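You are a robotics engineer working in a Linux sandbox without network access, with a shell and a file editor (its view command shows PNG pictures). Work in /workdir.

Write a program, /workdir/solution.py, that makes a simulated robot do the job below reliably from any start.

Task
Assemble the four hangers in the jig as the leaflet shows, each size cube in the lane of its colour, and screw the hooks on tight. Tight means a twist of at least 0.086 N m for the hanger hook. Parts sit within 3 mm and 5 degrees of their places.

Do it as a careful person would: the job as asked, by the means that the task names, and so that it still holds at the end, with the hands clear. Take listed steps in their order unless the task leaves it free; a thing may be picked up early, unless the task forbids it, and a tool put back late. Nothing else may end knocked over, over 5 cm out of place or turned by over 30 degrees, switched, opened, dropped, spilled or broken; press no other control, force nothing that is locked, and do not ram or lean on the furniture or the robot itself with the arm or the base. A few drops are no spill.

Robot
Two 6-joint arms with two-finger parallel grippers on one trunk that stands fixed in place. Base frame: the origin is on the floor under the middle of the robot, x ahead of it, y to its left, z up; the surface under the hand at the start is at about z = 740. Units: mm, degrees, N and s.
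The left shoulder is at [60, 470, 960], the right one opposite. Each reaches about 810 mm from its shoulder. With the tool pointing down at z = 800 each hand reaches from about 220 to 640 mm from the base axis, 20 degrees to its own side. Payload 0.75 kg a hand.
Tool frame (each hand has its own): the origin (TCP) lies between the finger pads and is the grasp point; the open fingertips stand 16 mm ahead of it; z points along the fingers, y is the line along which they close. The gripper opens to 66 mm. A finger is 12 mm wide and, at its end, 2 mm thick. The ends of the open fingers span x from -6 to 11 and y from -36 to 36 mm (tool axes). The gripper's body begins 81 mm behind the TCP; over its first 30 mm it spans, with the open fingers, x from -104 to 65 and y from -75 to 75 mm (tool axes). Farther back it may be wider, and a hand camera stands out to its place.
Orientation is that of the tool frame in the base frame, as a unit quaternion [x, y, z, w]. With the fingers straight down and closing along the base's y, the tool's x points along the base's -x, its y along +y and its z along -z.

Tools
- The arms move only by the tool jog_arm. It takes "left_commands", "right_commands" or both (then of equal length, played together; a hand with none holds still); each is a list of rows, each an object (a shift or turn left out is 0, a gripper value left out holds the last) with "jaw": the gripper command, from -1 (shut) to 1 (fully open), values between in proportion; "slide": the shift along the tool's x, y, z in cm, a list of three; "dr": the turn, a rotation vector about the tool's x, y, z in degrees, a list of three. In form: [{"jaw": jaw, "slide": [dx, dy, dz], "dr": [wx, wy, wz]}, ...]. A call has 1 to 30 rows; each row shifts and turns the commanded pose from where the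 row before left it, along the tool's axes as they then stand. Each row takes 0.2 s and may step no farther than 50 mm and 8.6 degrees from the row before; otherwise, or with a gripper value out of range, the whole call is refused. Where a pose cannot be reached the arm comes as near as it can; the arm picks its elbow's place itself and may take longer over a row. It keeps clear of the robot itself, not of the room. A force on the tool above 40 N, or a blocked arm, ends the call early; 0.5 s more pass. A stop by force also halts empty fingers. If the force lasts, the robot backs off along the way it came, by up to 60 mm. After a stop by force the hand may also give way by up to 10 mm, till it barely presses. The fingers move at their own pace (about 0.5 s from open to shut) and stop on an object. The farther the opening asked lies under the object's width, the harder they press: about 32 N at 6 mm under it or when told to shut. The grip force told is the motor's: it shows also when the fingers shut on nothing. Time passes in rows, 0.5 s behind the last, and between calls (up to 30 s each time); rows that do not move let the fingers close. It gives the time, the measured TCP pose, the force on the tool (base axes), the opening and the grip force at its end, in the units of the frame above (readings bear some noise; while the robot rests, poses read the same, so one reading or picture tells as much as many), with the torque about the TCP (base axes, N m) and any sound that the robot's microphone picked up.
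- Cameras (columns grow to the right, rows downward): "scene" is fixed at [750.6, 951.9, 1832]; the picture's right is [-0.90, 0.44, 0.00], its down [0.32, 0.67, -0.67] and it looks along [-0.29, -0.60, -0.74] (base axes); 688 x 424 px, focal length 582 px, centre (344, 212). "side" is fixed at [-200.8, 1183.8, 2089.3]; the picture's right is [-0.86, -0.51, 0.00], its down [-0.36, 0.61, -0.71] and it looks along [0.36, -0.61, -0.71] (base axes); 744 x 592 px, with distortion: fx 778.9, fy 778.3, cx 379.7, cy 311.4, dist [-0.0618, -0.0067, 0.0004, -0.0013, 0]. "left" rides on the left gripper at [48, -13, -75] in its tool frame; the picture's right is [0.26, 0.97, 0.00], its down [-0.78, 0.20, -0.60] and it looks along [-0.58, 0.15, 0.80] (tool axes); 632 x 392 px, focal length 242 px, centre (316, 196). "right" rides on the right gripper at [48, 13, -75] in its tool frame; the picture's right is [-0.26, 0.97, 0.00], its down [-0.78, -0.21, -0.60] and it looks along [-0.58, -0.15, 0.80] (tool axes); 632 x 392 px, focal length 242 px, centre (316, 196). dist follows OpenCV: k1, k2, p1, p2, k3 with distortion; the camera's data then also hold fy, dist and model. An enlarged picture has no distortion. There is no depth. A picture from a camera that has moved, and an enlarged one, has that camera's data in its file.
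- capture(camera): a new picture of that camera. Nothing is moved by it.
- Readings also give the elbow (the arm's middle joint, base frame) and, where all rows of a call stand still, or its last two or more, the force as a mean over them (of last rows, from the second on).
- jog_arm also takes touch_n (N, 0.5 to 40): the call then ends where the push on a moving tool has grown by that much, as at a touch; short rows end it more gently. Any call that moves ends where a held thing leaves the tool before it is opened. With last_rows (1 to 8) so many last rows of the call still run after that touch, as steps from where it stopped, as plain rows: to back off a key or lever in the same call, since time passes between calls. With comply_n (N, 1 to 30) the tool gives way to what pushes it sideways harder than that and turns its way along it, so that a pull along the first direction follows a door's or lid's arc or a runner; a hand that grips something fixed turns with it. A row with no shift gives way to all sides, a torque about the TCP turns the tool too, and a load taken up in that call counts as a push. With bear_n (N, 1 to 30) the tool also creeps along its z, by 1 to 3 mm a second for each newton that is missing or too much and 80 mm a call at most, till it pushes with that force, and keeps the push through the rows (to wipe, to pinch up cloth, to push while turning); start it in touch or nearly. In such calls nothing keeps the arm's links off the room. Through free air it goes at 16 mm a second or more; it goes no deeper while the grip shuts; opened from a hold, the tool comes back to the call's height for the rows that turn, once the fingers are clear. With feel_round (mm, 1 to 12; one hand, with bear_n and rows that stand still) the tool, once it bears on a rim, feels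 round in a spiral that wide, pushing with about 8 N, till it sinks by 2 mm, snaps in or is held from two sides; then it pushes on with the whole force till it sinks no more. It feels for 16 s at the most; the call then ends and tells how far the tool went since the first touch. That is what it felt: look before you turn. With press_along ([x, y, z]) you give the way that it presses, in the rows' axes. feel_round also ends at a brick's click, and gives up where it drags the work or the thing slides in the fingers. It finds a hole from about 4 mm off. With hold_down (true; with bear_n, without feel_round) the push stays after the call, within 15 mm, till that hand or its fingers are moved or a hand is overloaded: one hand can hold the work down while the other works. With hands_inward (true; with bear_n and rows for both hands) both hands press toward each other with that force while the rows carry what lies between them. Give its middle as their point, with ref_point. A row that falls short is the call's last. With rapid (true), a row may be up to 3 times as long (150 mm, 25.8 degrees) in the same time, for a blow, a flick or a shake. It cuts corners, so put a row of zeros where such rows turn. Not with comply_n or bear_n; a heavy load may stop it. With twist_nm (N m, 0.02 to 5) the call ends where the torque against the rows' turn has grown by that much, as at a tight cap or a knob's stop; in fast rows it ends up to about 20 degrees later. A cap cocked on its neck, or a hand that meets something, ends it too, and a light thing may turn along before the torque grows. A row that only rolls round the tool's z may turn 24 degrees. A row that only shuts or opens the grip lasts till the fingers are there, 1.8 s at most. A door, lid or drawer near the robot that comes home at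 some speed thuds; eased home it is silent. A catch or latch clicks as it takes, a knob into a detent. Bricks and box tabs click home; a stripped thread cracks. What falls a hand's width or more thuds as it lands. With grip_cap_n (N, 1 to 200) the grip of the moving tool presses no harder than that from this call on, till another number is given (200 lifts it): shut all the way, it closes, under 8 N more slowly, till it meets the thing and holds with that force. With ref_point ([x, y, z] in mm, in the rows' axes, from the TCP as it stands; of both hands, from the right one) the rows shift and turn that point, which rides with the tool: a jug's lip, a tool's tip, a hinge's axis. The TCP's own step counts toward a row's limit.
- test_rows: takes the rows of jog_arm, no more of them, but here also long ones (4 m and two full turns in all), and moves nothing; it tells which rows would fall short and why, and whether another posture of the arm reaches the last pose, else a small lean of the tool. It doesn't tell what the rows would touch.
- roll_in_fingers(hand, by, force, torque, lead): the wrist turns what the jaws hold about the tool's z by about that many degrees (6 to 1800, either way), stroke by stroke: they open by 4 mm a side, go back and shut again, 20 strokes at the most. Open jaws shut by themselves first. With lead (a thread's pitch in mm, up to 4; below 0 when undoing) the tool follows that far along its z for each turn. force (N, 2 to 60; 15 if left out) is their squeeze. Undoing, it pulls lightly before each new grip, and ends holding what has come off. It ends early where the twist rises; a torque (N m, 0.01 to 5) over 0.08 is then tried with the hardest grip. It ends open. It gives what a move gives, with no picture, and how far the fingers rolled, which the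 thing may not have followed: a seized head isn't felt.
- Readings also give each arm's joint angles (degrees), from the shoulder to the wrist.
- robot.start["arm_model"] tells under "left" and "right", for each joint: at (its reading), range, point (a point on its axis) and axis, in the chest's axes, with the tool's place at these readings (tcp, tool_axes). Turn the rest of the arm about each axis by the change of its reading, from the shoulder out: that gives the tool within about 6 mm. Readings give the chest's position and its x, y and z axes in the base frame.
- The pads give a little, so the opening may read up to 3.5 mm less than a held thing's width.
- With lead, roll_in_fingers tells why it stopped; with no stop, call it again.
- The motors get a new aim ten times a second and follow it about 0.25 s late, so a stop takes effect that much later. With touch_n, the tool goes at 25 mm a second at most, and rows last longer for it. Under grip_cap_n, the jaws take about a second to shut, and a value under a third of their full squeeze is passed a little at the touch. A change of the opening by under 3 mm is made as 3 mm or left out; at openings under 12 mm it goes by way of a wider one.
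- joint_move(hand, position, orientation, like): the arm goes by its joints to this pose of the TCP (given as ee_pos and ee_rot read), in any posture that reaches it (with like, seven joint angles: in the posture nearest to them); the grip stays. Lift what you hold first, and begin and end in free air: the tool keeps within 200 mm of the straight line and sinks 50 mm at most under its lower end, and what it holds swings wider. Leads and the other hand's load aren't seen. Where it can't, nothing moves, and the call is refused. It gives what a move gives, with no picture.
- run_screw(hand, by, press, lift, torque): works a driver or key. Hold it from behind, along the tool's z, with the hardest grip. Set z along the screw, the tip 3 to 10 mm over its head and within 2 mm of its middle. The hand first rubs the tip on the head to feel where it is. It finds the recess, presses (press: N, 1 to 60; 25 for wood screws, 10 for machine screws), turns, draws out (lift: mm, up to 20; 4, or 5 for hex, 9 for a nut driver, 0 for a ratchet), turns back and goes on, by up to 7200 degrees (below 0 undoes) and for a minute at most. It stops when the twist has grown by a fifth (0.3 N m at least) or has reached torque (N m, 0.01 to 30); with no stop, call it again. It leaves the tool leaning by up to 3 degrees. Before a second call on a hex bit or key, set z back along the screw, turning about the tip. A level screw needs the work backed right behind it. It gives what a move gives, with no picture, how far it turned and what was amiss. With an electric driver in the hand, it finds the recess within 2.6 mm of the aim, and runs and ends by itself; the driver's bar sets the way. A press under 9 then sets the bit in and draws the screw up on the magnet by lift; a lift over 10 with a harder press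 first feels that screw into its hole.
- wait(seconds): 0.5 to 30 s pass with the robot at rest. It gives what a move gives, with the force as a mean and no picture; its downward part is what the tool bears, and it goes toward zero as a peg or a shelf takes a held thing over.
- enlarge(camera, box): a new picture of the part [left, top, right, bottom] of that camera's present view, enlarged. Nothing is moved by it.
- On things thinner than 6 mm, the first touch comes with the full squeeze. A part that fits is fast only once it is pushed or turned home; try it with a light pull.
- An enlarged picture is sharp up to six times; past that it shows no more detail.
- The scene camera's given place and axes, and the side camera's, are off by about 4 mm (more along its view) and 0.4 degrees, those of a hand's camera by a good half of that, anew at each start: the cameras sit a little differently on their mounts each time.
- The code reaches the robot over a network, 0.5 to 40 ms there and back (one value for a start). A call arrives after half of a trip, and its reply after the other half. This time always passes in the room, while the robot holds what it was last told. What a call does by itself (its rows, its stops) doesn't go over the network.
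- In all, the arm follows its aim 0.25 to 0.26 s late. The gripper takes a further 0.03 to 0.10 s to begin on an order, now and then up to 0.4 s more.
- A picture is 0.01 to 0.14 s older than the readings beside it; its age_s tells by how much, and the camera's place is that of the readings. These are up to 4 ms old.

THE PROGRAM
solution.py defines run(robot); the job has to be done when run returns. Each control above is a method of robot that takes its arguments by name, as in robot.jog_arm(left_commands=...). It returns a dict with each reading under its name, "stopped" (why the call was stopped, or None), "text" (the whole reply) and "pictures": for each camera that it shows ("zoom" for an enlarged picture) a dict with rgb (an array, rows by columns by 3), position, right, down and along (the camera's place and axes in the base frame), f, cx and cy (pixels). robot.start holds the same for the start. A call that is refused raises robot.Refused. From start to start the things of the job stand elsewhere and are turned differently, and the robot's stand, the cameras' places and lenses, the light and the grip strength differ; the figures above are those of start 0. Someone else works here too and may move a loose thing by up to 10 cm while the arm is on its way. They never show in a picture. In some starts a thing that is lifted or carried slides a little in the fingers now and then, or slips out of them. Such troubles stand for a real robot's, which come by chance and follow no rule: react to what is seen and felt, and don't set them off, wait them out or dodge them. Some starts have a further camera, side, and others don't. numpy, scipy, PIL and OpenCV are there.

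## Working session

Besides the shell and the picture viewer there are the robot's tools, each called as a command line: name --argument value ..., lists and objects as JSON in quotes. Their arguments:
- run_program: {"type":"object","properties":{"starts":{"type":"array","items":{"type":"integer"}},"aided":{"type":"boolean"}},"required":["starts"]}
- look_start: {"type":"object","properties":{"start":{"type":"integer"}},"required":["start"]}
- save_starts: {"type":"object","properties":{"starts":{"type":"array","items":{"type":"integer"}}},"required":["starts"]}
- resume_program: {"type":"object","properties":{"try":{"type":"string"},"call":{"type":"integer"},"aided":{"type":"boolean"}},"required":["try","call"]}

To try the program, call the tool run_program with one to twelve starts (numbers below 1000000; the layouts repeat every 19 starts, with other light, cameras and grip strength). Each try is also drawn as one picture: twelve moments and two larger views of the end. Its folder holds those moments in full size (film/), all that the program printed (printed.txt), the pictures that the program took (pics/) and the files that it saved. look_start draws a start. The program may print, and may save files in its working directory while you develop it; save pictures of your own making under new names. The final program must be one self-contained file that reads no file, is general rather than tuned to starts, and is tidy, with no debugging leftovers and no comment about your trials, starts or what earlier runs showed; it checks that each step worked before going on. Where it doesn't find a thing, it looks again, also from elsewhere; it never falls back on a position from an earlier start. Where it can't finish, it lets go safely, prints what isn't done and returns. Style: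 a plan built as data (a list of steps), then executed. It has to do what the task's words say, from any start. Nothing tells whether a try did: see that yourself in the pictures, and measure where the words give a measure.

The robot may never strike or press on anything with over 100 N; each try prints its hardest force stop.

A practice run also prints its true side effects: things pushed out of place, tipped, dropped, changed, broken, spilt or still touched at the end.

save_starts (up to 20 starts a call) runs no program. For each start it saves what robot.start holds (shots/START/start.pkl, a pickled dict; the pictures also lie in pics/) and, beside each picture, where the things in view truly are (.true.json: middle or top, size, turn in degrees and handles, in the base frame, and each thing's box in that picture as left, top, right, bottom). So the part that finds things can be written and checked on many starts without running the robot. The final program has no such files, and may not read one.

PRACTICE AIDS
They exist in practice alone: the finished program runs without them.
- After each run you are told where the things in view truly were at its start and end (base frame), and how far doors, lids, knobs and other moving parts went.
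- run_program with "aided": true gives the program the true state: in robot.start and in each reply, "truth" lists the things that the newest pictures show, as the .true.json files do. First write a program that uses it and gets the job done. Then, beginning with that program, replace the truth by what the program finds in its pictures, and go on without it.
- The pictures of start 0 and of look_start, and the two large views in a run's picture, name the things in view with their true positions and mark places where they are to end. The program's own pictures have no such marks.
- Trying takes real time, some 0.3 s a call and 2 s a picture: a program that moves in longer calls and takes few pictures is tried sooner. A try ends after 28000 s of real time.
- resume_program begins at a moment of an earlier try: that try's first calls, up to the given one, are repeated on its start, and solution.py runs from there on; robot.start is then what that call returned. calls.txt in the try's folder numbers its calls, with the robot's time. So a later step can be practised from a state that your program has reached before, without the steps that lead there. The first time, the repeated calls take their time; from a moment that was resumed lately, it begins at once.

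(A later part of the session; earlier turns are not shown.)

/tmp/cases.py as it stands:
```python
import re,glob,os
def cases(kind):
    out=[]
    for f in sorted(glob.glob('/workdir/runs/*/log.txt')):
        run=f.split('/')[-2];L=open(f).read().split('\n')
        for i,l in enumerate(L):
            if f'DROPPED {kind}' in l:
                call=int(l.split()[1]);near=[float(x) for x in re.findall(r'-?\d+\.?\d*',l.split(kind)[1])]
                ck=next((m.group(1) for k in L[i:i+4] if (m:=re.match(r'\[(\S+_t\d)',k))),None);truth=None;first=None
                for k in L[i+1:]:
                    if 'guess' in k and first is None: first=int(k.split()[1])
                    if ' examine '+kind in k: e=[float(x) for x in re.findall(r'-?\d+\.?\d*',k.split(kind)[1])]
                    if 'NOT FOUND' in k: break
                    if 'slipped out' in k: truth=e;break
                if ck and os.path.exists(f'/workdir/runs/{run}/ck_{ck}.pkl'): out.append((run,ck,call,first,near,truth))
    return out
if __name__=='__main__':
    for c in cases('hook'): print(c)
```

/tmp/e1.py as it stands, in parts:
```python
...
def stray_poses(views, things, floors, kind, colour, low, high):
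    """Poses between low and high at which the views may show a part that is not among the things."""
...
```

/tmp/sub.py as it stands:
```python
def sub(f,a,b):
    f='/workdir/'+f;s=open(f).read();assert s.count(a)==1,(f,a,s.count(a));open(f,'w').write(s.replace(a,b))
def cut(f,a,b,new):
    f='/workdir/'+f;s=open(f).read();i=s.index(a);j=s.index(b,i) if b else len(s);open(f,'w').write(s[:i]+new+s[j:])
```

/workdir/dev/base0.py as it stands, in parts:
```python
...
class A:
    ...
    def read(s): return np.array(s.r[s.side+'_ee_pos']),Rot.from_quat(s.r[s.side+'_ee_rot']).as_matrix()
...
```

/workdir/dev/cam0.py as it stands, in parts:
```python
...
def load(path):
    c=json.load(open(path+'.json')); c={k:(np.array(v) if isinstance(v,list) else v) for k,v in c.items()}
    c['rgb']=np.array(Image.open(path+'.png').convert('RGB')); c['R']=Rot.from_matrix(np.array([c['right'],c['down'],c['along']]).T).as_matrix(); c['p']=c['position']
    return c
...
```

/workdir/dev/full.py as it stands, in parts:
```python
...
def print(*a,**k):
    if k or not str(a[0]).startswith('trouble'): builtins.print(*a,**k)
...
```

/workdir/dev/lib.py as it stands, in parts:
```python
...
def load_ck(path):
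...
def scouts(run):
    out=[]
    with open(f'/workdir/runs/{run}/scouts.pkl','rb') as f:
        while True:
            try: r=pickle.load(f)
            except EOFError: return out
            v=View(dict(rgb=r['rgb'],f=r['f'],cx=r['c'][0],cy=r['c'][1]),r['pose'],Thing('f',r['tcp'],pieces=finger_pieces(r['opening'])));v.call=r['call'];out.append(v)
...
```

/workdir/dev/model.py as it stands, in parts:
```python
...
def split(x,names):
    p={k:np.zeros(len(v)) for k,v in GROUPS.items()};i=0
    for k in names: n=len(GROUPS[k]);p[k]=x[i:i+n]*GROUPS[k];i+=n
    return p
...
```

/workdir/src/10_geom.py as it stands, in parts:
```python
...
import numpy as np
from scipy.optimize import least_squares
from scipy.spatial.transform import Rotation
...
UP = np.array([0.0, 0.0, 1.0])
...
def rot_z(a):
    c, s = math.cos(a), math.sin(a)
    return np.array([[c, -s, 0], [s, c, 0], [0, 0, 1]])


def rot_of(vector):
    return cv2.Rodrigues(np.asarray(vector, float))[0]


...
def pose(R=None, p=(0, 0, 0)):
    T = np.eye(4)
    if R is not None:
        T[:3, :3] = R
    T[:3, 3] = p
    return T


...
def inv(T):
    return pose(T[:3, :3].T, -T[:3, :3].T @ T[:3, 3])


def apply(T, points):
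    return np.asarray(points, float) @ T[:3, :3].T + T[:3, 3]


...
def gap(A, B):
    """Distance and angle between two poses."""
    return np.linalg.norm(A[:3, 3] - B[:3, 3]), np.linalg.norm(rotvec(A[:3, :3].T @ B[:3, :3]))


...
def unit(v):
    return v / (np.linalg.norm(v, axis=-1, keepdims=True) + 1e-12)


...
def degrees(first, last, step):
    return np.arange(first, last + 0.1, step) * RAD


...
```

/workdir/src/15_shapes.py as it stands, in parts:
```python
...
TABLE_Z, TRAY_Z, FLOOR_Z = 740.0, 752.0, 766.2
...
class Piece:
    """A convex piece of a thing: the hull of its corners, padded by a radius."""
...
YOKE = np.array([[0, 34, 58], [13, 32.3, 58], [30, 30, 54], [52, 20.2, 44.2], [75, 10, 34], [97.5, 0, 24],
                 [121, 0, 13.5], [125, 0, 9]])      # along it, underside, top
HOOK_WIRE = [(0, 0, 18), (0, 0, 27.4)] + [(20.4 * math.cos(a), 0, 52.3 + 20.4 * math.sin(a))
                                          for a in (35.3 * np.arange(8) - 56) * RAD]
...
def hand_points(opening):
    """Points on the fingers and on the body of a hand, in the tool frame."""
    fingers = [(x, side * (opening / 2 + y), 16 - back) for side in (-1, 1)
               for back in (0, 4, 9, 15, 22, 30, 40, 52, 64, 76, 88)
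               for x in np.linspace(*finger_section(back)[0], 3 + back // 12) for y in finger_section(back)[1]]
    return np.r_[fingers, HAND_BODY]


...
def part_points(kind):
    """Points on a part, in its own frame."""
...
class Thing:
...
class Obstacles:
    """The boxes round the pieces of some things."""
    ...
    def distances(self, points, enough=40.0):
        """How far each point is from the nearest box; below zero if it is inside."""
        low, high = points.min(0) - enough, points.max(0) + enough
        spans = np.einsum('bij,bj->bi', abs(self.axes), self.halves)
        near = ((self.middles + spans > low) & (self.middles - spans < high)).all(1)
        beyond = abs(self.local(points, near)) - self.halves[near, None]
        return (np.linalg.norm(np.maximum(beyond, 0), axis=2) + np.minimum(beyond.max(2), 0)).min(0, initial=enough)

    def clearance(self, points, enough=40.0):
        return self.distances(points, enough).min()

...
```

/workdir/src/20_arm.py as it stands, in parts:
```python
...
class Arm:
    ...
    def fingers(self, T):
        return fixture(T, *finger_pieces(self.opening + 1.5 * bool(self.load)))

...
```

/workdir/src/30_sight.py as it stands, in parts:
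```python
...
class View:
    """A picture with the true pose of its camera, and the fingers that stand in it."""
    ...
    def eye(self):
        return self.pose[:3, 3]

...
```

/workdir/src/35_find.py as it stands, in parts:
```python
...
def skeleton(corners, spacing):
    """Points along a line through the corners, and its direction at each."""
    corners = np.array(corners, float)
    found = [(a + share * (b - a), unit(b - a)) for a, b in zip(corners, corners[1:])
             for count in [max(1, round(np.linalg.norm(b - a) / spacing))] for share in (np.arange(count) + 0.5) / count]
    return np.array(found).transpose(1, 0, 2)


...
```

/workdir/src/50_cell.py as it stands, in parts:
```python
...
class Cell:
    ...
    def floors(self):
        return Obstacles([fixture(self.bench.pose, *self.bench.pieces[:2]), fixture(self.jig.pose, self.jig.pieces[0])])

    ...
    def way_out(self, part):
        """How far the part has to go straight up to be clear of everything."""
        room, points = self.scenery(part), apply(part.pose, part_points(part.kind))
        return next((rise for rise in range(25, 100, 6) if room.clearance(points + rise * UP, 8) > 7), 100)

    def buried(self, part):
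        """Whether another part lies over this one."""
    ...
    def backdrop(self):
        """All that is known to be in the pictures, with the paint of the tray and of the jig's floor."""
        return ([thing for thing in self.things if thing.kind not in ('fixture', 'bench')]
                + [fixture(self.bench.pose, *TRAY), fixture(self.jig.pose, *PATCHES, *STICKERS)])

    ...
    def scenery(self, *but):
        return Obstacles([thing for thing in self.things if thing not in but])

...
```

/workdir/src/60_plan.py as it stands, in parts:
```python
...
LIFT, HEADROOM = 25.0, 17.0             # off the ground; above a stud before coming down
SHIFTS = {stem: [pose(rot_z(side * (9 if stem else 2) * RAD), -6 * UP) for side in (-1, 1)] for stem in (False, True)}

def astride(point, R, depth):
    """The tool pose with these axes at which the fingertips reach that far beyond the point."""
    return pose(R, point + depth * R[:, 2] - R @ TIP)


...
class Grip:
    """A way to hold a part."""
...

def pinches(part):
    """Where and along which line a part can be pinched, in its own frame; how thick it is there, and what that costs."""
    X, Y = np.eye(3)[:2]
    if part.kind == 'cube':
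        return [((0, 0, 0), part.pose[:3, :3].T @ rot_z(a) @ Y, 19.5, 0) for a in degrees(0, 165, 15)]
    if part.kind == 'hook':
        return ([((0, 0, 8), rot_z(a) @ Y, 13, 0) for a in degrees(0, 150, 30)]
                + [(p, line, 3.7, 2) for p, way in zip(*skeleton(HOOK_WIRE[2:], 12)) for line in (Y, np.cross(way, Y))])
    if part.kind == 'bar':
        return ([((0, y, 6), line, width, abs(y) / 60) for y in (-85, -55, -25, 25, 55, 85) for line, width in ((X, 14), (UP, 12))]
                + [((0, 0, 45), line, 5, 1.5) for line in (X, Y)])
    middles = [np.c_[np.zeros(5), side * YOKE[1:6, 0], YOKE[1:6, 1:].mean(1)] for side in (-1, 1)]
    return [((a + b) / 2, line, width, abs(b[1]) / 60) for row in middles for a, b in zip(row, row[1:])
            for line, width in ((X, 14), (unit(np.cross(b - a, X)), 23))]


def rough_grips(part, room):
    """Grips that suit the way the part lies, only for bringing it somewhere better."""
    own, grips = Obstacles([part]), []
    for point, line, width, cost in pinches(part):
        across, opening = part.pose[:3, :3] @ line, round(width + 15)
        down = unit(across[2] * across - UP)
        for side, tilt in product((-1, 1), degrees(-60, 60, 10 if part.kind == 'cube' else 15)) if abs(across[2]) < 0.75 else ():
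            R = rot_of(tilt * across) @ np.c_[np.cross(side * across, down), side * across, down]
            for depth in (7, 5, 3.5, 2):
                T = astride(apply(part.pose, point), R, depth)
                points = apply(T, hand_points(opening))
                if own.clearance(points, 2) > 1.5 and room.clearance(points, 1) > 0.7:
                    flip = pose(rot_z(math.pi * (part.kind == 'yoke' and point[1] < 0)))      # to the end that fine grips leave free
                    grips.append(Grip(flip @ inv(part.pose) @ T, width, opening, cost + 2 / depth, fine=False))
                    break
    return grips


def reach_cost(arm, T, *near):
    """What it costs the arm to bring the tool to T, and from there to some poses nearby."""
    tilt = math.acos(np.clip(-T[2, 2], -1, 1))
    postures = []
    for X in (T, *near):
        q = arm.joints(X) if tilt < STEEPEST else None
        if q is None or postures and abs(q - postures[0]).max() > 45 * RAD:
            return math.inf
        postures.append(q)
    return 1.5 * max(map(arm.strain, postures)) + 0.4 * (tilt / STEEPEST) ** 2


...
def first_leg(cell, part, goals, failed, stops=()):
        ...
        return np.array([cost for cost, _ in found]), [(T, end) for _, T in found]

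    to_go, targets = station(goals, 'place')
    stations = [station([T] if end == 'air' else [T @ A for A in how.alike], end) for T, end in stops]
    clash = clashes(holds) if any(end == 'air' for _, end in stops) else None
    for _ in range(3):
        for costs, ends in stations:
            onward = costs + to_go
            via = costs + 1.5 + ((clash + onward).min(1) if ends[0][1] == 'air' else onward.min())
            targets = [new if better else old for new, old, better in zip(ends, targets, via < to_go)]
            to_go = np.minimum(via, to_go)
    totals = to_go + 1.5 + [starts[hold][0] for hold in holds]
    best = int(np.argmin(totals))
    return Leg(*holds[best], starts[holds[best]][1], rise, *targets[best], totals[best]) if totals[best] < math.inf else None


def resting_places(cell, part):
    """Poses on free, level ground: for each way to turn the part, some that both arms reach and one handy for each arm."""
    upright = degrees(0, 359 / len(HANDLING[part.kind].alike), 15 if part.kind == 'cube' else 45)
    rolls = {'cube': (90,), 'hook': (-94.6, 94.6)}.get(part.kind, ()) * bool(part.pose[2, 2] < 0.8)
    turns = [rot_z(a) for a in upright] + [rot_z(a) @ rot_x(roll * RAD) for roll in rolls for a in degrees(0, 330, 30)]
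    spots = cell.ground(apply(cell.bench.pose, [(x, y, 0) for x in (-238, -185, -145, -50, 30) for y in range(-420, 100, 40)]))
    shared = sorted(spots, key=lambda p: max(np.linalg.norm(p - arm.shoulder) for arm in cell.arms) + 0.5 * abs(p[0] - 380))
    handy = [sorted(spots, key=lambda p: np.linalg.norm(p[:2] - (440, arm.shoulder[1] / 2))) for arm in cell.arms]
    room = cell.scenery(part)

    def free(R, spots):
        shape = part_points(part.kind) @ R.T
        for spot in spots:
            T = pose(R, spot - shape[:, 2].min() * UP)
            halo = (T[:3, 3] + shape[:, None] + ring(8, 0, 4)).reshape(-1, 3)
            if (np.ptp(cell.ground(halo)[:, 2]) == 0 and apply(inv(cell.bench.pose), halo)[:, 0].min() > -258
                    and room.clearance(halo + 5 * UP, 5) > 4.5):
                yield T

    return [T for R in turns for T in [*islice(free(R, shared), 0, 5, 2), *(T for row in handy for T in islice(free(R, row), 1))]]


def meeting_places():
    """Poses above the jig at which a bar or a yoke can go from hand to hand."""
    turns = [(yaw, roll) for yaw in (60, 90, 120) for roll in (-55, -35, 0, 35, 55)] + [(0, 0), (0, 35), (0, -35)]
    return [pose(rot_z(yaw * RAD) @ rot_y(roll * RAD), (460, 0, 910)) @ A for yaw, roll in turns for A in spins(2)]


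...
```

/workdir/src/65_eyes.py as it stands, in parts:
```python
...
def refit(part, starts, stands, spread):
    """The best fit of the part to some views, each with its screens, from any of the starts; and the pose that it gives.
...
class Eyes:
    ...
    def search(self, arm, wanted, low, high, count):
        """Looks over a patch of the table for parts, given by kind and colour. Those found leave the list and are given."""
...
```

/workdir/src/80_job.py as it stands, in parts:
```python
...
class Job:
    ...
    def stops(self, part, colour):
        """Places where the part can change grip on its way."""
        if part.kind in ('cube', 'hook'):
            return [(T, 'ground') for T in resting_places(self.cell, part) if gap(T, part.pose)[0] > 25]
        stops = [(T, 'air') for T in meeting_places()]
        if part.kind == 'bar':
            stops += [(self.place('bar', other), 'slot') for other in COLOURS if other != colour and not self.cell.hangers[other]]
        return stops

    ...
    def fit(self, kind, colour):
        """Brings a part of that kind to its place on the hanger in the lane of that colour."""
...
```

```bash
cd /workdir; sed -i 's/^from scipy.optimize import least_squares/from scipy.ndimage import uniform_filter\nfrom scipy.optimize import least_squares/' src/10_geom.py
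cat > /tmp/h1.py <<'E'
exec(open('/workdir/dev/lib.py').read());exec(open('/tmp/cases.py').read().split("if __name__")[0])
log=lambda *a:None
for kind in ('hook','cube','bar','yoke'):
  for run,ck,call,first,near,truth in cases(kind):
    if not first: continue
    try: job=load_ck(f'{run}/ck_{ck}.pkl');V=[v for v in scouts(run) if call<v.call<=first]
    except Exception as e: print(run,'ERR');continue
    held=[a.load for a in job.cell.arms if a.load]
    if not held or not V: continue
    print(kind,run,len(V),truth is not None)
    pickle.dump(dict(run=run,ck=ck,kind=kind,colour=held[0].colour,near=near,truth=truth,views=[(v.rgb.astype(np.uint8),v.f,v.centre,v.pose,v.fingers.pose,[(p.corners,p.radius,p.paint) for p in v.fingers.pieces]) for v in V[-10:]]),open(f'/tmp/hk/{kind}-{run}.pkl','wb'))
E
rm /tmp/hk/*; python3 /tmp/h1.py | awk '{print $1}' | uniq -c
cat > /tmp/h2.py <<'E'
exec(open('/workdir/dev/lib.py').read())
log=lambda *a:None
TRUE={'hook-055_start420':(355,-293,752),'hook-055_start410':(538,-72,770),'hook-055_start417':(552,-15,770),'hook-042_start97':(412,-231,760)}
def case(name):
    d=pickle.load(open(f'/tmp/hk/{name}.pkl','rb'));job=load_ck(f"{d['run']}/ck_{d['ck']}.pkl");C=job.cell
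    for a in C.arms:
        if a.load in C.things: C.things.remove(a.load)
    V=[View(dict(rgb=r,f=f,cx=c[0]+.5,cy=c[1]+.5),P,Thing('f',T,pieces=[Piece(*p) for p in ps])) for r,f,c,P,T,ps in d['views']]
    near=np.array(d['near']);low,high=np.clip([near[:2]-130,near[:2]+130],(215,-600),(760,600))
    return C,V,low,high,np.array(d['truth'][:3] if d['truth'] else TRUE.get(name,(0,0,0))),d['kind'],d['colour']
RUNS=[f[8:-4] for f in sorted(glob.glob('/tmp/hk/*.pkl'))]
if __name__=='__main__':
  for run in [r for r in RUNS if any(a in r for a in sys.argv[2:])][int(sys.argv[1])::2]:
    C,V,low,high,tr,kind,colour=case(run);known=C.backdrop();t=time.time();out=[];turn=3 if kind in('bar','yoke') else 6
    for T in stray_poses(V,known,C.floors(),kind,colour,np.r_[low-60,TABLE_Z-4],np.r_[high+60,900]):
        part=Thing(kind,T,colour);fit,P=refit(part,[T],[(v,known) for v in V],(3,3,3,turn,turn,turn))
        if fit.share>.4: out.append((fit.agreeing-.4*fit.sought,f"{'*' if np.linalg.norm(P[:3,3]-tr)<25 else ' '}{P[:3,3].round().astype(int)} {fit.share:.2f} {fit.agreeing-.4*fit.sought:.0f}"))
    print(run,tr.round().astype(int),round(time.time()-t),'s',' |'.join(s for _,s in sorted(out)[::-1][:4]),flush=True)
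E
cat > /tmp/h2.sh <<'E'
export OMP_NUM_THREADS=1 OPENBLAS_NUM_THREADS=1; python3 /tmp/h2.py 0 "$@" > /tmp/o1 2>&1 &  python3 /tmp/h2.py 1 "$@" >/tmp/o2 2>&1; wait; sort /tmp/o1 /tmp/o2
E
bash /tmp/h2.sh hook
```

```text
     14 hook
     17 cube
     22 bar
     22 yoke
hook-042_start104 [ 506 -162  771] 9 s *[ 506 -161  771] 0.71 154 |*[ 506 -162  771] 0.70 153 |*[ 506 -162  771] 0.70 149 |*[ 506 -162  771] 0.70 148
hook-042_start108 [ 470 -321  752] 9 s *[ 469 -321  752] 0.65 73 |*[ 469 -321  752] 0.65 72 |*[ 470 -321  752] 0.64 71 |*[ 464 -320  752] 0.58 53
hook-042_start111 [ 382 -158  771] 9 s *[ 382 -158  774] 0.73 60 |*[ 385 -158  768] 0.69 51 | [573  50 764] 0.48 12 | [580  50 764] 0.56 12
hook-042_start97 [ 412 -231  760] 9 s *[ 412 -230  761] 0.67 79 |*[ 411 -230  761] 0.68 79 | [ 485 -152  863] 0.49 20 | [ 473 -155  863] 0.48 17
hook-042_start98 [0 0 0] 7 s  [566 139 757] 0.62 22 | [480 144 752] 0.61 18 | [458 104 816] 0.55 14 | [565 145 748] 0.68 13
hook-055_start410 [538 -72 770] 9 s  [558 -38 773] 0.65 82 | [559 -38 771] 0.65 82 | [558 -38 773] 0.65 82 | [559 -38 771] 0.66 81
hook-055_start411 [403 -59 772] 7 s *[402 -59 771] 0.71 31 |*[402 -59 770] 0.71 31 |*[403 -57 768] 0.68 28 |*[402 -58 769] 0.62 24
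hook-055_start412 [ 490 -278  758] 9 s *[ 488 -279  761] 0.73 86 |*[ 488 -279  761] 0.73 86 |*[ 488 -279  761] 0.73 86 |*[ 491 -277  767] 0.66 83
hook-055_start414 [464 -93 769] 8 s *[464 -93 769] 0.70 84 |*[464 -93 769] 0.70 83 |*[462 -91 772] 0.70 83 |*[464 -93 769] 0.70 83
hook-055_start415 [ 492 -257  757] 8 s *[ 492 -256  757] 0.74 82 |*[ 492 -256  757] 0.73 81 |*[ 492 -256  757] 0.73 69 |*[ 492 -256  758] 0.71 67
hook-055_start416 [ 457 -126  797] 8 s *[ 457 -126  797] 0.74 70 |*[ 457 -126  797] 0.73 69 | [477 102 803] 0.55 22 | [531 147 764] 0.57 20
hook-055_start417 [552 -15 770] 8 s  [557 -50 770] 0.70 60 | [557 -50 769] 0.71 60 | [ 691 -126  759] 0.52 26 | [ 684 -131  769] 0.51 25
hook-055_start418 [ 365 -260  761] 9 s *[ 367 -261  762] 0.64 71 |*[ 367 -261  762] 0.64 71 |*[ 367 -261  762] 0.64 71 |*[ 364 -259  760] 0.63 69
hook-055_start420 [ 355 -293  752] 8 s *[ 356 -294  752] 0.55 44 |*[ 356 -294  752] 0.55 43 |*[ 355 -295  752] 0.49 24 |*[ 355 -294  752] 0.49 24
```

```bash
cd /workdir; bash /tmp/h2.sh cube bar yoke | cut -c1-150
```

```text
bar-040_start11 [458  26 789] 9 s *[458  27 789] 0.82 291 |*[458  27 789] 0.82 291 |*[458  27 789] 0.82 291 |*[458  27 789] 0.82 291
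bar-042_start100 [435 -40 791] 10 s *[436 -40 789] 0.70 216 |*[436 -40 789] 0.69 215 |*[436 -40 789] 0.70 215 |*[436 -40 789] 0.69 215
bar-042_start101 [525  18 766] 10 s *[525  18 765] 0.76 269 |*[525  18 765] 0.75 268 |*[525  18 765] 0.76 268 |*[525  18 765] 0.75 266
bar-042_start102 [427 187 765] 9 s *[427 186 766] 0.66 229 |*[427 186 766] 0.66 228 |*[427 186 766] 0.66 228 |*[427 186 766] 0.66 227
bar-042_start104 [ 312 -112  766] 9 s *[ 312 -112  765] 0.69 172 |*[ 312 -112  766] 0.69 172 |*[ 312 -112  765] 0.69 170 |*[ 312 -112  765] 0.69 169
bar-042_start108 [488 120 778] 9 s *[489 120 778] 0.80 216 |*[489 120 778] 0.80 216 |*[489 120 778] 0.80 216 |*[489 120 778] 0.80 216
bar-042_start111 [388 -91 782] 9 s *[388 -91 780] 0.78 272 |*[388 -91 780] 0.78 271 |*[388 -91 780] 0.78 271 |*[388 -91 780] 0.78 270
bar-042_start113 [432 150 802] 9 s *[432 152 791] 0.69 230 |*[432 152 791] 0.69 228 |*[432 152 791] 0.69 228 |*[426 150 798] 0.68 188
bar-042_start95 [591  64 765] 9 s *[592  64 763] 0.75 232 |*[592  64 763] 0.75 232 |*[592  64 763] 0.75 230 |*[592  64 763] 0.75 230
bar-042_start97 [602 273 757] 9 s *[602 273 757] 0.72 190 |*[602 273 757] 0.72 190 |*[602 273 757] 0.72 189 |*[602 273 757] 0.71 186
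bar-042_start98 [552 276 754] 9 s *[552 277 755] 0.76 188 |*[552 277 755] 0.76 187 |*[552 277 755] 0.76 187 |*[552 276 755] 0.76 186
bar-055_start410 [598 284 755] 9 s *[598 284 755] 0.79 278 |*[598 284 755] 0.79 277 |*[598 284 755] 0.78 277 |*[598 284 755] 0.78 277
bar-055_start411 [496 325 757] 9 s *[496 325 756] 0.64 168 |*[496 324 756] 0.64 167 |*[496 324 756] 0.64 167 |*[496 325 756] 0.64 166
bar-055_start412 [443 -28 782] 9 s *[443 -27 780] 0.77 229 |*[443 -27 780] 0.77 229 |*[443 -27 780] 0.77 228 |*[443 -27 780] 0.77 228
bar-055_start413 [554 -39 792] 9 s *[555 -38 790] 0.77 261 |*[555 -38 790] 0.77 260 |*[555 -38 790] 0.77 260 |*[555 -38 790] 0.77 259
bar-055_start414 [448 244 758] 10 s *[448 244 758] 0.69 197 |*[448 244 758] 0.69 197 |*[448 244 758] 0.68 189 |*[449 245 758] 0.64 160
bar-055_start415 [495 186 751] 8 s *[495 186 752] 0.67 146 |*[495 208 752] 0.57 94 |*[500 187 756] 0.53 82 |*[500 187 755] 0.52 74
bar-055_start416 [499 178 777] 9 s *[499 178 777] 0.76 262 |*[499 178 777] 0.76 261 |*[499 178 777] 0.76 261 |*[499 178 777] 0.76 261
bar-055_start417 [415  90 782] 10 s *[415  90 783] 0.82 292 |*[415  90 783] 0.82 292 |*[415  90 783] 0.82 292 |*[415  90 783] 0.82 292
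bar-055_start418 [596  36 766] 10 s *[597  37 763] 0.79 286 |*[597  37 763] 0.79 285 |*[597  37 763] 0.79 285 |*[597  37 763] 0.79 284
bar-055_start420 [601 253 758] 10 s *[601 253 758] 0.74 224 |*[601 253 758] 0.74 223 |*[605 253 760] 0.64 167 |*[605 253 760] 0.64 166
cube-042_start100 [354 190 759] 5 s *[354 190 761] 0.63 14 |*[355 189 760] 0.64 14 | [297   1 773] 0.55 3 | [301   4 776] 0.47 2
cube-042_start101 [0 0 0] 5 s  [364 407 760] 0.78 22 | [364 407 760] 0.78 22 | [364 408 760] 0.69 17 | [364 408 760] 0.66 15
cube-042_start104 [434 112 760] 5 s *[434 112 760] 0.74 35 |*[435 112 760] 0.72 33 |*[434 113 761] 0.61 21 |*[433 110 765] 0.43 3
cube-042_start108 [376 173 760] 5 s *[375 173 760] 0.75 20 |*[375 172 761] 0.64 14 |*[375 174 762] 0.63 13 |*[375 174 762] 0.63 13
cube-042_start111 [347 192 760] 5 s *[346 191 760] 0.82 24 |*[346 191 760] 0.79 22 |*[345 192 763] 0.75 20 |*[345 192 765] 0.66 15
cube-042_start95 [438 138 760] 5 s *[438 138 760] 0.79 24 |*[438 138 760] 0.78 24 |*[436 140 766] 0.62 15 |*[440 136 760] 0.61 14
cube-042_start97 [498 276 760] 5 s *[498 276 760] 0.80 27 |*[498 276 761] 0.81 27 |*[498 276 761] 0.80 26 |*[500 275 761] 0.63 15
cube-042_start98 [501 146 769] 6 s *[499 148 771] 0.72 13 |*[501 147 770] 0.83 13 |*[500 148 772] 0.70 11 |*[499 149 777] 0.62 9
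cube-055_start410 [335 221 760] 4 s *[336 220 760] 0.64 17 |*[336 221 760] 0.63 16 |*[336 221 760] 0.64 16 |*[336 220 760] 0.60 14
cube-055_start411 [629 378 748] 5 s *[629 378 749] 0.71 23 |*[630 378 747] 0.69 20 |*[631 378 746] 0.67 19 |*[629 378 747] 0.65 17
cube-055_start412 [380 187 760] 5 s *[380 187 761] 0.76 22 |*[380 186 760] 0.74 22 |*[379 187 761] 0.75 21 |*[379 187 761] 0.74 21
cube-055_start413 [325 192 759] 5 s *[324 192 761] 0.79 25 |*[325 192 761] 0.78 24 |*[325 192 760] 0.76 23
cube-055_start414 [318 -26 759] 5 s *[317 -27 763] 0.72 22 |*[317 -27 764] 0.71 22 |*[317 -27 763] 0.71 21 |*[317 -28 764] 0.69 20
cube-055_start415 [401   9 798] 5 s *[401  11 798] 0.77 23 |*[400   9 801] 0.72 20 |*[401  11 797] 0.75 20 |*[401  11 799] 0.71 19
cube-055_start416 [315 198 760] 6 s *[316 198 760] 0.77 30 |*[316 198 759] 0.76 29 |*[316 198 759] 0.76 28 |*[317 197 759] 0.59 15
cube-055_start417 [483 277 760] 5 s *[484 278 761] 0.67 12 |*[484 278 760] 0.66 12 |*[480 277 765] 0.66 11 |*[485 276 760] 0.58 8
cube-055_start420 [279 -59 749] 4 s *[280 -59 749] 0.66 20 |*[280 -61 750] 0.57 14 |*[282 -61 751] 0.52 10 |*[280 -61 753] 0.50 8
yoke-041_start11 [0 0 0] 8 s 
yoke-042_start100 [ 527 -282  752] 7 s *[ 527 -282  752] 0.70 193 |*[ 527 -282  752] 0.70 193 |*[ 527 -282  753] 0.70 193 |*[ 527 -282  752] 0.70 192
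yoke-042_start101 [387  43 778] 7 s *[386  43 779] 0.68 199 |*[386  43 779] 0.67 196 |*[386  43 779] 0.67 194 |*[386  43 779] 0.67 193
yoke-042_start102 [368 -78 804] 7 s *[368 -78 804] 0.75 187 |*[368 -78 804] 0.75 186 |*[368 -78 804] 0.75 186 |*[368 -78 804] 0.75 186
yoke-042_start104 [359 -72 792] 7 s *[359 -71 792] 0.73 196 |*[359 -71 792] 0.73 196 |*[359 -71 792] 0.73 194 |*[359 -71 792] 0.73 193
yoke-042_start108 [423 -74 790] 7 s *[423 -74 789] 0.78 264 |*[423 -74 789] 0.78 263 |*[423 -74 789] 0.77 263 |*[423 -74 789] 0.77 262
yoke-042_start111 [ 564 -418  771] 8 s  [ 616 -418  771] 0.76 208 | [ 616 -418  772] 0.76 208 | [ 616 -418  771] 0.76 206 | [ 616 -418  771] 0.76 206
yoke-042_start113 [597  31 803] 5 s  [ 473 -204  843] 0.48 27 | [ 470 -200  849] 0.48 27 | [ 478 -210  839] 0.44 14
yoke-042_start95 [ 457 -247  774] 8 s *[ 457 -247  774] 0.77 293 |*[ 457 -247  774] 0.77 293 |*[ 457 -247  774] 0.77 292 |*[ 457 -247  774] 0.77 292
yoke-042_start97 [ 629 -291  758] 8 s *[ 629 -291  757] 0.68 184 |*[ 629 -291  756] 0.68 182 |*[ 629 -291  757] 0.68 182 |*[ 629 -291  756] 0.68 181
yoke-042_start98 [ 563 -285  756] 7 s *[ 563 -285  757] 0.74 220 |*[ 563 -285  757] 0.74 220 |*[ 563 -285  757] 0.74 220 |*[ 563 -285  757] 0.74 220
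yoke-055_start410 [ 494 -303  757] 8 s *[ 493 -303  757] 0.81 245 |*[ 493 -303  757] 0.81 245 |*[ 493 -303  757] 0.81 245 |*[ 493 -303  757] 0.81 244
yoke-055_start411 [ 569 -124  749] 7 s *[ 569 -124  751] 0.75 184 |*[ 569 -124  751] 0.75 184 |*[ 569 -124  751] 0.75 184 |*[ 569 -124  751] 0.75 184
yoke-055_start412 [599 -92 820] 8 s *[599 -91 820] 0.75 215 |*[599 -91 820] 0.75 213 |*[599 -91 820] 0.75 212 |*[600 -91 819] 0.74 205
yoke-055_start413 [ 458 -406  767] 8 s *[ 458 -406  768] 0.79 172 |*[ 458 -406  767] 0.79 172 |*[ 458 -406  768] 0.79 171 |*[ 458 -406  768] 0.79 170
yoke-055_start414 [ 715 -225  744] 7 s *[ 715 -225  746] 0.68 126 |*[ 715 -225  746] 0.66 119 | [ 670 -115  768] 0.50 61 |*[ 714 -224  740] 0.53 57
yoke-055_start415 [ 438 -116  778] 8 s *[ 438 -116  777] 0.77 238 |*[ 438 -117  777] 0.77 237 |*[ 438 -117  777] 0.77 237 |*[ 438 -117  777] 0.77 236
yoke-055_start416 [ 554 -324  767] 8 s *[ 554 -323  767] 0.79 223 |*[ 554 -323  767] 0.80 223 |*[ 554 -323  767] 0.79 222 |*[ 554 -323  767] 0.79 221
yoke-055_start417 [ 501 -272  767] 7 s *[ 500 -272  768] 0.69 174 |*[ 500 -272  768] 0.69 174 |*[ 500 -272  768] 0.69 170 |*[ 500 -272  768] 0.68 169
yoke-055_start420 [435  -2 794] 8 s *[435  -2 793] 0.71 186 |*[435  -2 793] 0.71 185 |*[435  -2 792] 0.71 185 |*[435  -2 792] 0.70 181
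```

```bash
cd /workdir; cat /tmp/t5.py; for a in "055_start415/ck_hook_red_t1.pkl hook red" "055_start412/ck_yoke_red_t1.pkl yoke red" "055_start414/ck_yoke_red_t1.pkl yoke red" "055_start413/ck_bar_blue_t1.pkl bar blue" "055_start418/ck_bar_red_t1.pkl bar red"; do echo $a; python3 /tmp/t5.py $a 2>&1 | tail -8; done; ls runs/055_start415/*.pkl | head -50
```

```text
exec(open('/workdir/dev/lib.py').read())
job=load_ck(sys.argv[1]);C=job.cell;kind=sys.argv[2];colour=sys.argv[3]
for part in job.loose(kind,colour):
    if not part.astray: continue
    part.pose=C.rested(part);print(part.pose,C.bench.place,C.jig.place)
    room=C.scenery(part);rise=C.way_out(part);print('rise',rise)
    how=HANDLING[kind]
    for arm in C.arms:
        for name,grips,poses in(('fine',how.grips,[part.pose@A for A in how.alike]),('rough',rough_grips(part,room),[part.pose])):
            a=[grip_cost(arm,g,poses,0,0)[0] for g in grips];b=[grip_cost(arm,g,poses,rise,how.hover)[0] for g in grips];c=[grip_cost(arm,g,poses,rise,how.hover,room)[0] for g in grips]
            print(arm.side,name,len(grips),[int(np.isfinite(x).sum()) for x in(a,b,c)],min(c,default=None))
    t=time.time();leg=first_leg(C,part,job.goals(kind,colour),[],job.stops(part,colour));print(leg and (leg.arm.side,leg.end,leg.cost),time.time()-t)
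055_start415/ck_hook_red_t1.pkl hook red
 [   0.27    0.96    0.07  758.48]
 [   0.      0.      0.      1.  ]] [523.09 186.61   0.  ] [ 473.58 -116.17  766.2 ]
rise 43
left fine 48 [0, 0, 0] inf
left rough 0 [0, 0, 0] None
right fine 48 [6, 6, 0] inf
right rough 0 [0, 0, 0] None
None 5.340656518936157
055_start412/ck_yoke_red_t1.pkl yoke red
 [ -0.46  -0.01  -0.89 821.1 ]
 [  0.     0.     0.     1.  ]] [567.64 235.4    0.  ] [504.15 -71.17 766.2 ]
rise 37
left fine 86 [0, 0, 0] inf
left rough 0 [0, 0, 0] None
right fine 86 [0, 0, 0] inf
right rough 0 [0, 0, 0] None
None 5.157970428466797
055_start414/ck_yoke_red_t1.pkl yoke red
 [  -1.      0.01   -0.01  747.98]
 [   0.      0.      0.      1.  ]] [518.58 288.69   0.  ] [470.13 -14.68 766.2 ]
rise 100
left fine 86 [0, 0, 0] inf
left rough 0 [0, 0, 0] None
right fine 86 [0, 0, 0] inf
right rough 0 [0, 0, 0] None
None 4.305398225784302
055_start413/ck_bar_blue_t1.pkl bar blue
 [ -0.86   0.17  -0.48 791.04]
 [  0.     0.     0.     1.  ]] [469.86 186.18   0.  ] [431.17 -90.72 766.2 ]
rise 100
left fine 162 [0, 0, 0] inf
left rough 9 [0, 0, 0] inf
right fine 162 [0, 0, 0] inf
right rough 9 [0, 0, 0] inf
None 10.63551139831543
055_start418/ck_bar_red_t1.pkl bar red
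 [  1.    -0.04  -0.02 764.36]
 [  0.     0.     0.     1.  ]] [518.18 285.7    0.  ] [454.6  -37.76 766.2 ]
rise 100
left fine 162 [0, 0, 0] inf
left rough 22 [5, 5, 1] 2.6830094140035357
right fine 162 [0, 0, 0] inf
right rough 22 [0, 0, 0] inf
None 11.016253471374512
runs/055_start415/ck_bar_blue.pkl
runs/055_start415/ck_bar_green.pkl
runs/055_start415/ck_bar_red.pkl
runs/055_start415/ck_bar_red_t0.pkl
runs/055_start415/ck_bar_red_t1.pkl
runs/055_start415/ck_bar_yellow.pkl
runs/055_start415/ck_calibrate.pkl
runs/055_start415/ck_cube_blue.pkl
runs/055_start415/ck_cube_green.pkl
runs/055_start415/ck_cube_red.pkl
runs/055_start415/ck_cube_red_t0.pkl
runs/055_start415/ck_cube_yellow.pkl
runs/055_start415/ck_cube_yellow_t0.pkl
runs/055_start415/ck_hook_blue.pkl
runs/055_start415/ck_hook_blue_t0.pkl
runs/055_start415/ck_hook_green.pkl
runs/055_start415/ck_hook_green_t0.pkl
runs/055_start415/ck_hook_red_t0.pkl
runs/055_start415/ck_hook_red_t1.pkl
runs/055_start415/ck_hook_red_t2.pkl
runs/055_start415/ck_hook_red_t3.pkl
runs/055_start415/ck_hook_red_t4.pkl
runs/055_start415/ck_hook_red_t5.pkl
runs/055_start415/ck_hook_red_t6.pkl
runs/055_start415/ck_hook_yellow.pkl
runs/055_start415/ck_jig.pkl
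runs/055_start415/ck_screw_blue.pkl
runs/055_start415/ck_screw_green.pkl
runs/055_start415/ck_screw_yellow.pkl
runs/055_start415/ck_survey.pkl
runs/055_start415/ck_yoke_blue.pkl
runs/055_start415/ck_yoke_blue_t0.pkl
runs/055_start415/ck_yoke_green.pkl
runs/055_start415/ck_yoke_red.pkl
runs/055_start415/ck_yoke_yellow.pkl
runs/055_start415/ck_yoke_yellow_t0.pkl
runs/055_start415/fits.pkl
runs/055_start415/scouts.pkl
```

```bash
cd /workdir; cat > /tmp/rs.py <<'E'
import re,glob
for f in sorted(glob.glob('/workdir/runs/*/log.txt')):
    L=open(f).read().split('\n');inj=-99;e=''
    for i,l in enumerate(L):
        if 'DROPPED' in l: inj=i;pend=True
        if re.search(r'(bar|yoke|cube|hook) \w+: (left|right)',l): leg=l;pend=False;e=''
        if ' examine ' in l: e=l.split('examine')[1]
        if 'TROUBLE' in l and ('slipped out' in l or 'has slid' in l) and not pend:
            nxt=next((k for k in L[i+1:] if re.search(r'(bar|yoke|cube|hook) \w+: (left|right)',k) or 'FAILED' in k or 'no grip' in k),'')
            print(f.split('/')[-2][0:3],f.split('/')[-2][9:],l.split('TROUBLE')[1][:22],re.sub(r'\s+',' ',leg.split('from')[1].split(']')[0]),'->',re.sub(r'\s+',' ',e)[:62],'|',re.sub(r'\s+',' ',nxt.split(']')[-1] if ']' in nxt else nxt)[:40])
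E
python3 /tmp/rs.py; ls -d runs/*/ | cut -c6-8 | uniq -c | tr '\n' ' '
```

```text
042 100  the yoke has slid in   [373.97 -5.09 787.22 ->  |  place tilt 3 5 cost 1.5 
042 100  the yoke has slid in   [370.94 -5.29 790.22 ->  |  place tilt 3 5 cost 1.5 
042 100  the yoke has slid in   [380.35 -4.61 791.76 ->  |  place tilt 3 5 cost 1.5 
042 111  the yoke has slid in   [ 368.29 -108.09 785.21 ->  |  place tilt 1 0 cost 1.5 
042 95  the bar has slid in t  [489.53 285.68 752.23 ->  |  place tilt 30 30 cost 2.14 
042 95  the yoke has slid in   [489.27 -40.86 784.75 ->  |  place tilt 19 20 cost 1.58 
049 214  the yoke has slid in   [ 505.31 -363.87 752.26 ->  |  place tilt 0 0 cost 1.5 
054 400  freeing the bar slipp  [384.73 285.62 752.08 ->  bar [384.17 286.4 764.39] [ 0.03 0. -1. ] 0.76 445 |  453 294 f189 TROUBLE no grip takes the 
054 406  freeing the bar slipp  [502.82 229.69 752.15 ->  bar [497.3 229.81 757.55] [ 0.85 -0.01 0.53] 0.8 589 |  place tilt 10 52 cost 1.81 
054 406  freeing the yoke slip  [ 387.93 -366.63 752.08 ->  yoke [ 412.11 -169.58 763.35] [-0. -0.02 1. ] 0.81 661 |  place tilt 1 0 cost 1.5 
054 407  the yoke has slid in   [ 551.85 -317.25 752.24 ->  |  place tilt 30 30 cost 1.7 
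055 411  freeing the yoke slip  [ 495.38 -272.36 752.32 ->  yoke [ 498.15 -273.52 772.33] [-0.97 -0.03 -0.25] 0.67 582 |  23
055 413  freeing the bar slipp  [497.16 186.34 752.22 ->  bar [499.63 186.69 754.18] [-0.42 -0. 0.91] 0.73 542 |  place tilt 53 52 cost 2.44 
055 413  freeing the cube slip  [326.58 -74.45 774.2  ->  cube [326.72 -73.44 773.55] [-0.01 -0.01 1. ] 0.73 297 |  place tilt 20 20 cost 1.58 
055 415  freeing the bar slipp  [494.66 186.35 752.2  ->  bar [499.31 187.69 757.31] [-0.81 -0.01 0.59] 0.76 590 |  place tilt 18 45 cost 2.59 
055 415  the yoke has slid in   [ 610.76 -418.18 752.3  ->  |  place tilt 30 30 cost 1.74 
055 415  freeing the cube slip  [356.29 359.97 748.  ->  cube [411.87 379.49 748.45] [0.02 0.04 1. ] 0.56 294 |  place tilt 45 45 cost 2.55 
      1 040       1 041      10 042       1 043       1 044       1 045       1 046       5 047       6 048      10 049       1 052       1 053      10 054      10 055 
```

```bash
cd /workdir; cat > /tmp/e2.py <<'E'
exec(open('/tmp/sub.py').read())
sub('src/50_cell.py','''        room, points = self.scenery(part), apply(part.pose, part_points(part.kind))
        return next((rise for rise in range(25, 100, 6) if room.clearance(points + rise * UP, 8) > 7), 100)
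''','''        room, points = self.scenery(part), apply(part.pose, part_points(part.kind))
        needed = np.where(room.distances(points) < -6, -math.inf, 7)        # deep in an obstacle's box, the box is too large
        return next((rise for rise in range(25, 100, 6) if (room.distances(points + rise * UP, 8) > needed).all()), 100)
''')
cut('src/60_plan.py','def pinches(part)','def reach_cost','''def pinches(part):
    """Where and along which line a part can be pinched, in its own frame; how thick it is there, and what that costs."""
    (X, Y), up = np.eye(3)[:2], part.pose[2, :3]

    def round_about(axis):
        level = unit(np.cross(axis, up + 1e-3 * X))
        return [rot_of(a * axis) @ level for a in (degrees(0, 150, 30) if abs(axis @ up) > 0.7 else degrees(-30, 30, 30))]

    if part.kind == 'cube':
        return [((0, 0, 0), part.pose[:3, :3].T @ rot_z(a) @ Y, 19.5, 0) for a in degrees(0, 165, 15)]
    if part.kind == 'hook':
        return ([((0, 0, 8), line, 13, 0) for line in round_about(UP)]
                + [(p, line, 3.7, 2) for p, way in zip(*skeleton(HOOK_WIRE[1:], 12)) for line in round_about(way)])
    if part.kind == 'bar':
        return ([((0, y, 6), line, width, abs(y) / 60) for y in (-85, -55, -25, 25, 55, 85) for line, width in ((X, 14), (UP, 12))]
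                + [((0, 0, 45), line, 5, 1.5) for line in (X, Y)])
    middles = [np.c_[np.zeros(5), side * YOKE[1:6, 0], YOKE[1:6, 1:].mean(1)] for side in (-1, 1)]
    return [((a + b) / 2, line, width, abs(b[1]) / 60) for row in middles for a, b in zip(row, row[1:])
            for line, width in ((X, 14), (unit(np.cross(b - a, X)), 23))]


def rough_grips(part, room):
    """Grips that suit the way the part lies, only for bringing it somewhere better."""
    own, grips = Obstacles([part]), []
    for point, line, width, cost in pinches(part):
        across = part.pose[:3, :3] @ line
        down = unit(across[2] * across - UP)
        for side, tilt in product((-1, 1), degrees(-60, 60, 10 if part.kind == 'cube' else 15)) if abs(across[2]) < 0.75 else ():
            R = rot_of(tilt * across) @ np.c_[np.cross(side * across, down), side * across, down]
            for spare, depth in product((15, 8), (7, 5, 3.5, 2)):
                T, opening = astride(apply(part.pose, point), R, depth), round(width + spare)
                points = apply(T, hand_points(opening))
                if own.clearance(points, 2) > 1.5 and room.clearance(points, 1) > 0.7:
                    flip = pose(rot_z(math.pi * (part.kind == 'yoke' and point[1] < 0)))      # to the end that fine grips leave free
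                    grips.append(Grip(flip @ inv(part.pose) @ T, width, opening, cost + 2 / depth + 15 / spare - 1, fine=False))
                    break
    return grips


''')
sub('src/60_plan.py',"""via = costs + 1.5 + ((clash + onward).min(1) if ends[0][1] == 'air' else onward.min())""",
"""via = costs + 1.5 + ((clash + onward).min(1) if ends[0][1] == 'air' else min(onward.min(), LAST_RESORT))""")
sub('src/60_plan.py',"""SHIFTS = {""","""LAST_RESORT = 25.0                      # the cost of going on from a place for which no grip is known yet
SHIFTS = {""")
sub('src/60_plan.py',"""for a in degrees(0, 330, 30)]
    spots""","""for a in degrees(0, 330, 30)]
    turns += [rot_z(a) @ part.pose[:3, :3] for a in degrees(0, 330, 30) if part.pose[2, 2] < 0.8]
    spots""")
sub('src/80_job.py',"""        if part.kind in ('cube', 'hook'):
            return [(T, 'ground') for T in resting_places(self.cell, part) if gap(T, part.pose)[0] > 25]
        stops = [(T, 'air') for T in meeting_places()]
""","""        stops = [(T, 'air') for T in meeting_places() if part.kind in ('bar', 'yoke')]
        if part.kind in ('cube', 'hook') or part.astray:
            stops += [(T, 'ground') for T in resting_places(self.cell, part) if gap(T, part.pose)[0] > 25]
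""")
E
python3 /tmp/e2.py; cat src/10_geom.py | sed -n 24,160p | grep -n "^def " ; sed -i 's/print(part.pose,C.bench/print(part.pose[:3].round(2).tolist(),C.bench/' /tmp/t5.py; for a in "055_start415/ck_hook_red_t1.pkl hook red" "055_start412/ck_yoke_red_t1.pkl yoke red" "055_start414/ck_yoke_red_t1.pkl yoke red" "055_start413/ck_bar_blue_t1.pkl bar blue" "055_start418/ck_bar_red_t1.pkl bar red"; do echo $a; python3 /tmp/t5.py $a 2>&1 | tail -8; done
```

```text
5:def rot_x(a):
10:def rot_y(a):
15:def rot_z(a):
20:def rot_of(vector):
24:def rotvec(R):
28:def pose(R=None, p=(0, 0, 0)):
36:def flat_pose(p, yaw):
40:def inv(T):
44:def apply(T, points):
48:def shifted(T, d):
53:def raised(T, dz):
57:def nudged(T, x):
62:def turned_about(T, point, angle):
68:def between(A, B, s):
73:def gap(A, B):
78:def yaw_of(T):
82:def wrap(a, period=2 * math.pi):
86:def unit(v):
90:def swing(a, b):
95:def ramp(value, low, high):
99:def spins(count):
103:def degrees(first, last, step):
107:def area(low, high, spacing):
111:def hand_axes(heading, tilt, roll=0.0):
116:def slopes(function, x):
121:def camera_pose(picture):
126:def eased(steps):
055_start415/ck_hook_red_t1.pkl hook red
[[0.87, -0.27, 0.42, 491.72], [0.42, -0.06, -0.9, -257.32], [0.27, 0.96, 0.07, 758.48]] [523.09 186.61   0.  ] [ 473.58 -116.17  766.2 ]
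rise 43
left fine 48 [0, 0, 0] inf
left rough 4 [0, 0, 0] inf
right fine 48 [6, 6, 0] inf
right rough 4 [4, 4, 0] inf
None 9.366010665893555
055_start412/ck_yoke_red_t1.pkl yoke red
[[0.89, -0.06, -0.45, 598.99], [-0.05, -1.0, 0.03, -91.32], [-0.46, -0.01, -0.89, 821.1]] [567.64 235.4    0.  ] [504.15 -71.17 766.2 ]
rise 37
left fine 86 [0, 0, 0] inf
left rough 0 [0, 0, 0] None
right fine 86 [0, 0, 0] inf
right rough 0 [0, 0, 0] None
None 7.019193410873413
055_start414/ck_yoke_red_t1.pkl yoke red
[[0.01, 0.08, -1.0, 714.36], [-0.01, -1.0, -0.08, -225.46], [-1.0, 0.01, -0.01, 747.98]] [518.58 288.69   0.  ] [470.13 -14.68 766.2 ]
rise 100
left fine 86 [0, 0, 0] inf
left rough 0 [0, 0, 0] None
right fine 86 [0, 0, 0] inf
right rough 0 [0, 0, 0] None
None 6.834481477737427
055_start413/ck_bar_blue_t1.pkl bar blue
[[-0.5, -0.08, 0.86, 554.59], [0.11, 0.98, 0.15, -39.77], [-0.86, 0.17, -0.48, 791.04]] [469.86 186.18   0.  ] [431.17 -90.72 766.2 ]
rise 100
left fine 162 [0, 0, 0] inf
left rough 9 [0, 0, 0] inf
right fine 162 [0, 0, 0] inf
right rough 9 [0, 0, 0] inf
None 14.951809883117676
055_start418/ck_bar_red_t1.pkl bar red
[[0.02, 0.04, 1.0, 595.78], [-0.04, -1.0, 0.04, 36.07], [1.0, -0.04, -0.02, 764.36]] [518.18 285.7    0.  ] [454.6  -37.76 766.2 ]
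rise 37
left fine 162 [0, 0, 0] inf
left rough 22 [5, 5, 1] 2.6830094140035357
right fine 162 [0, 0, 0] inf
right rough 22 [0, 0, 0] inf
('left', 'ground', np.float64(7.491279893401213)) 14.017068862915039
```

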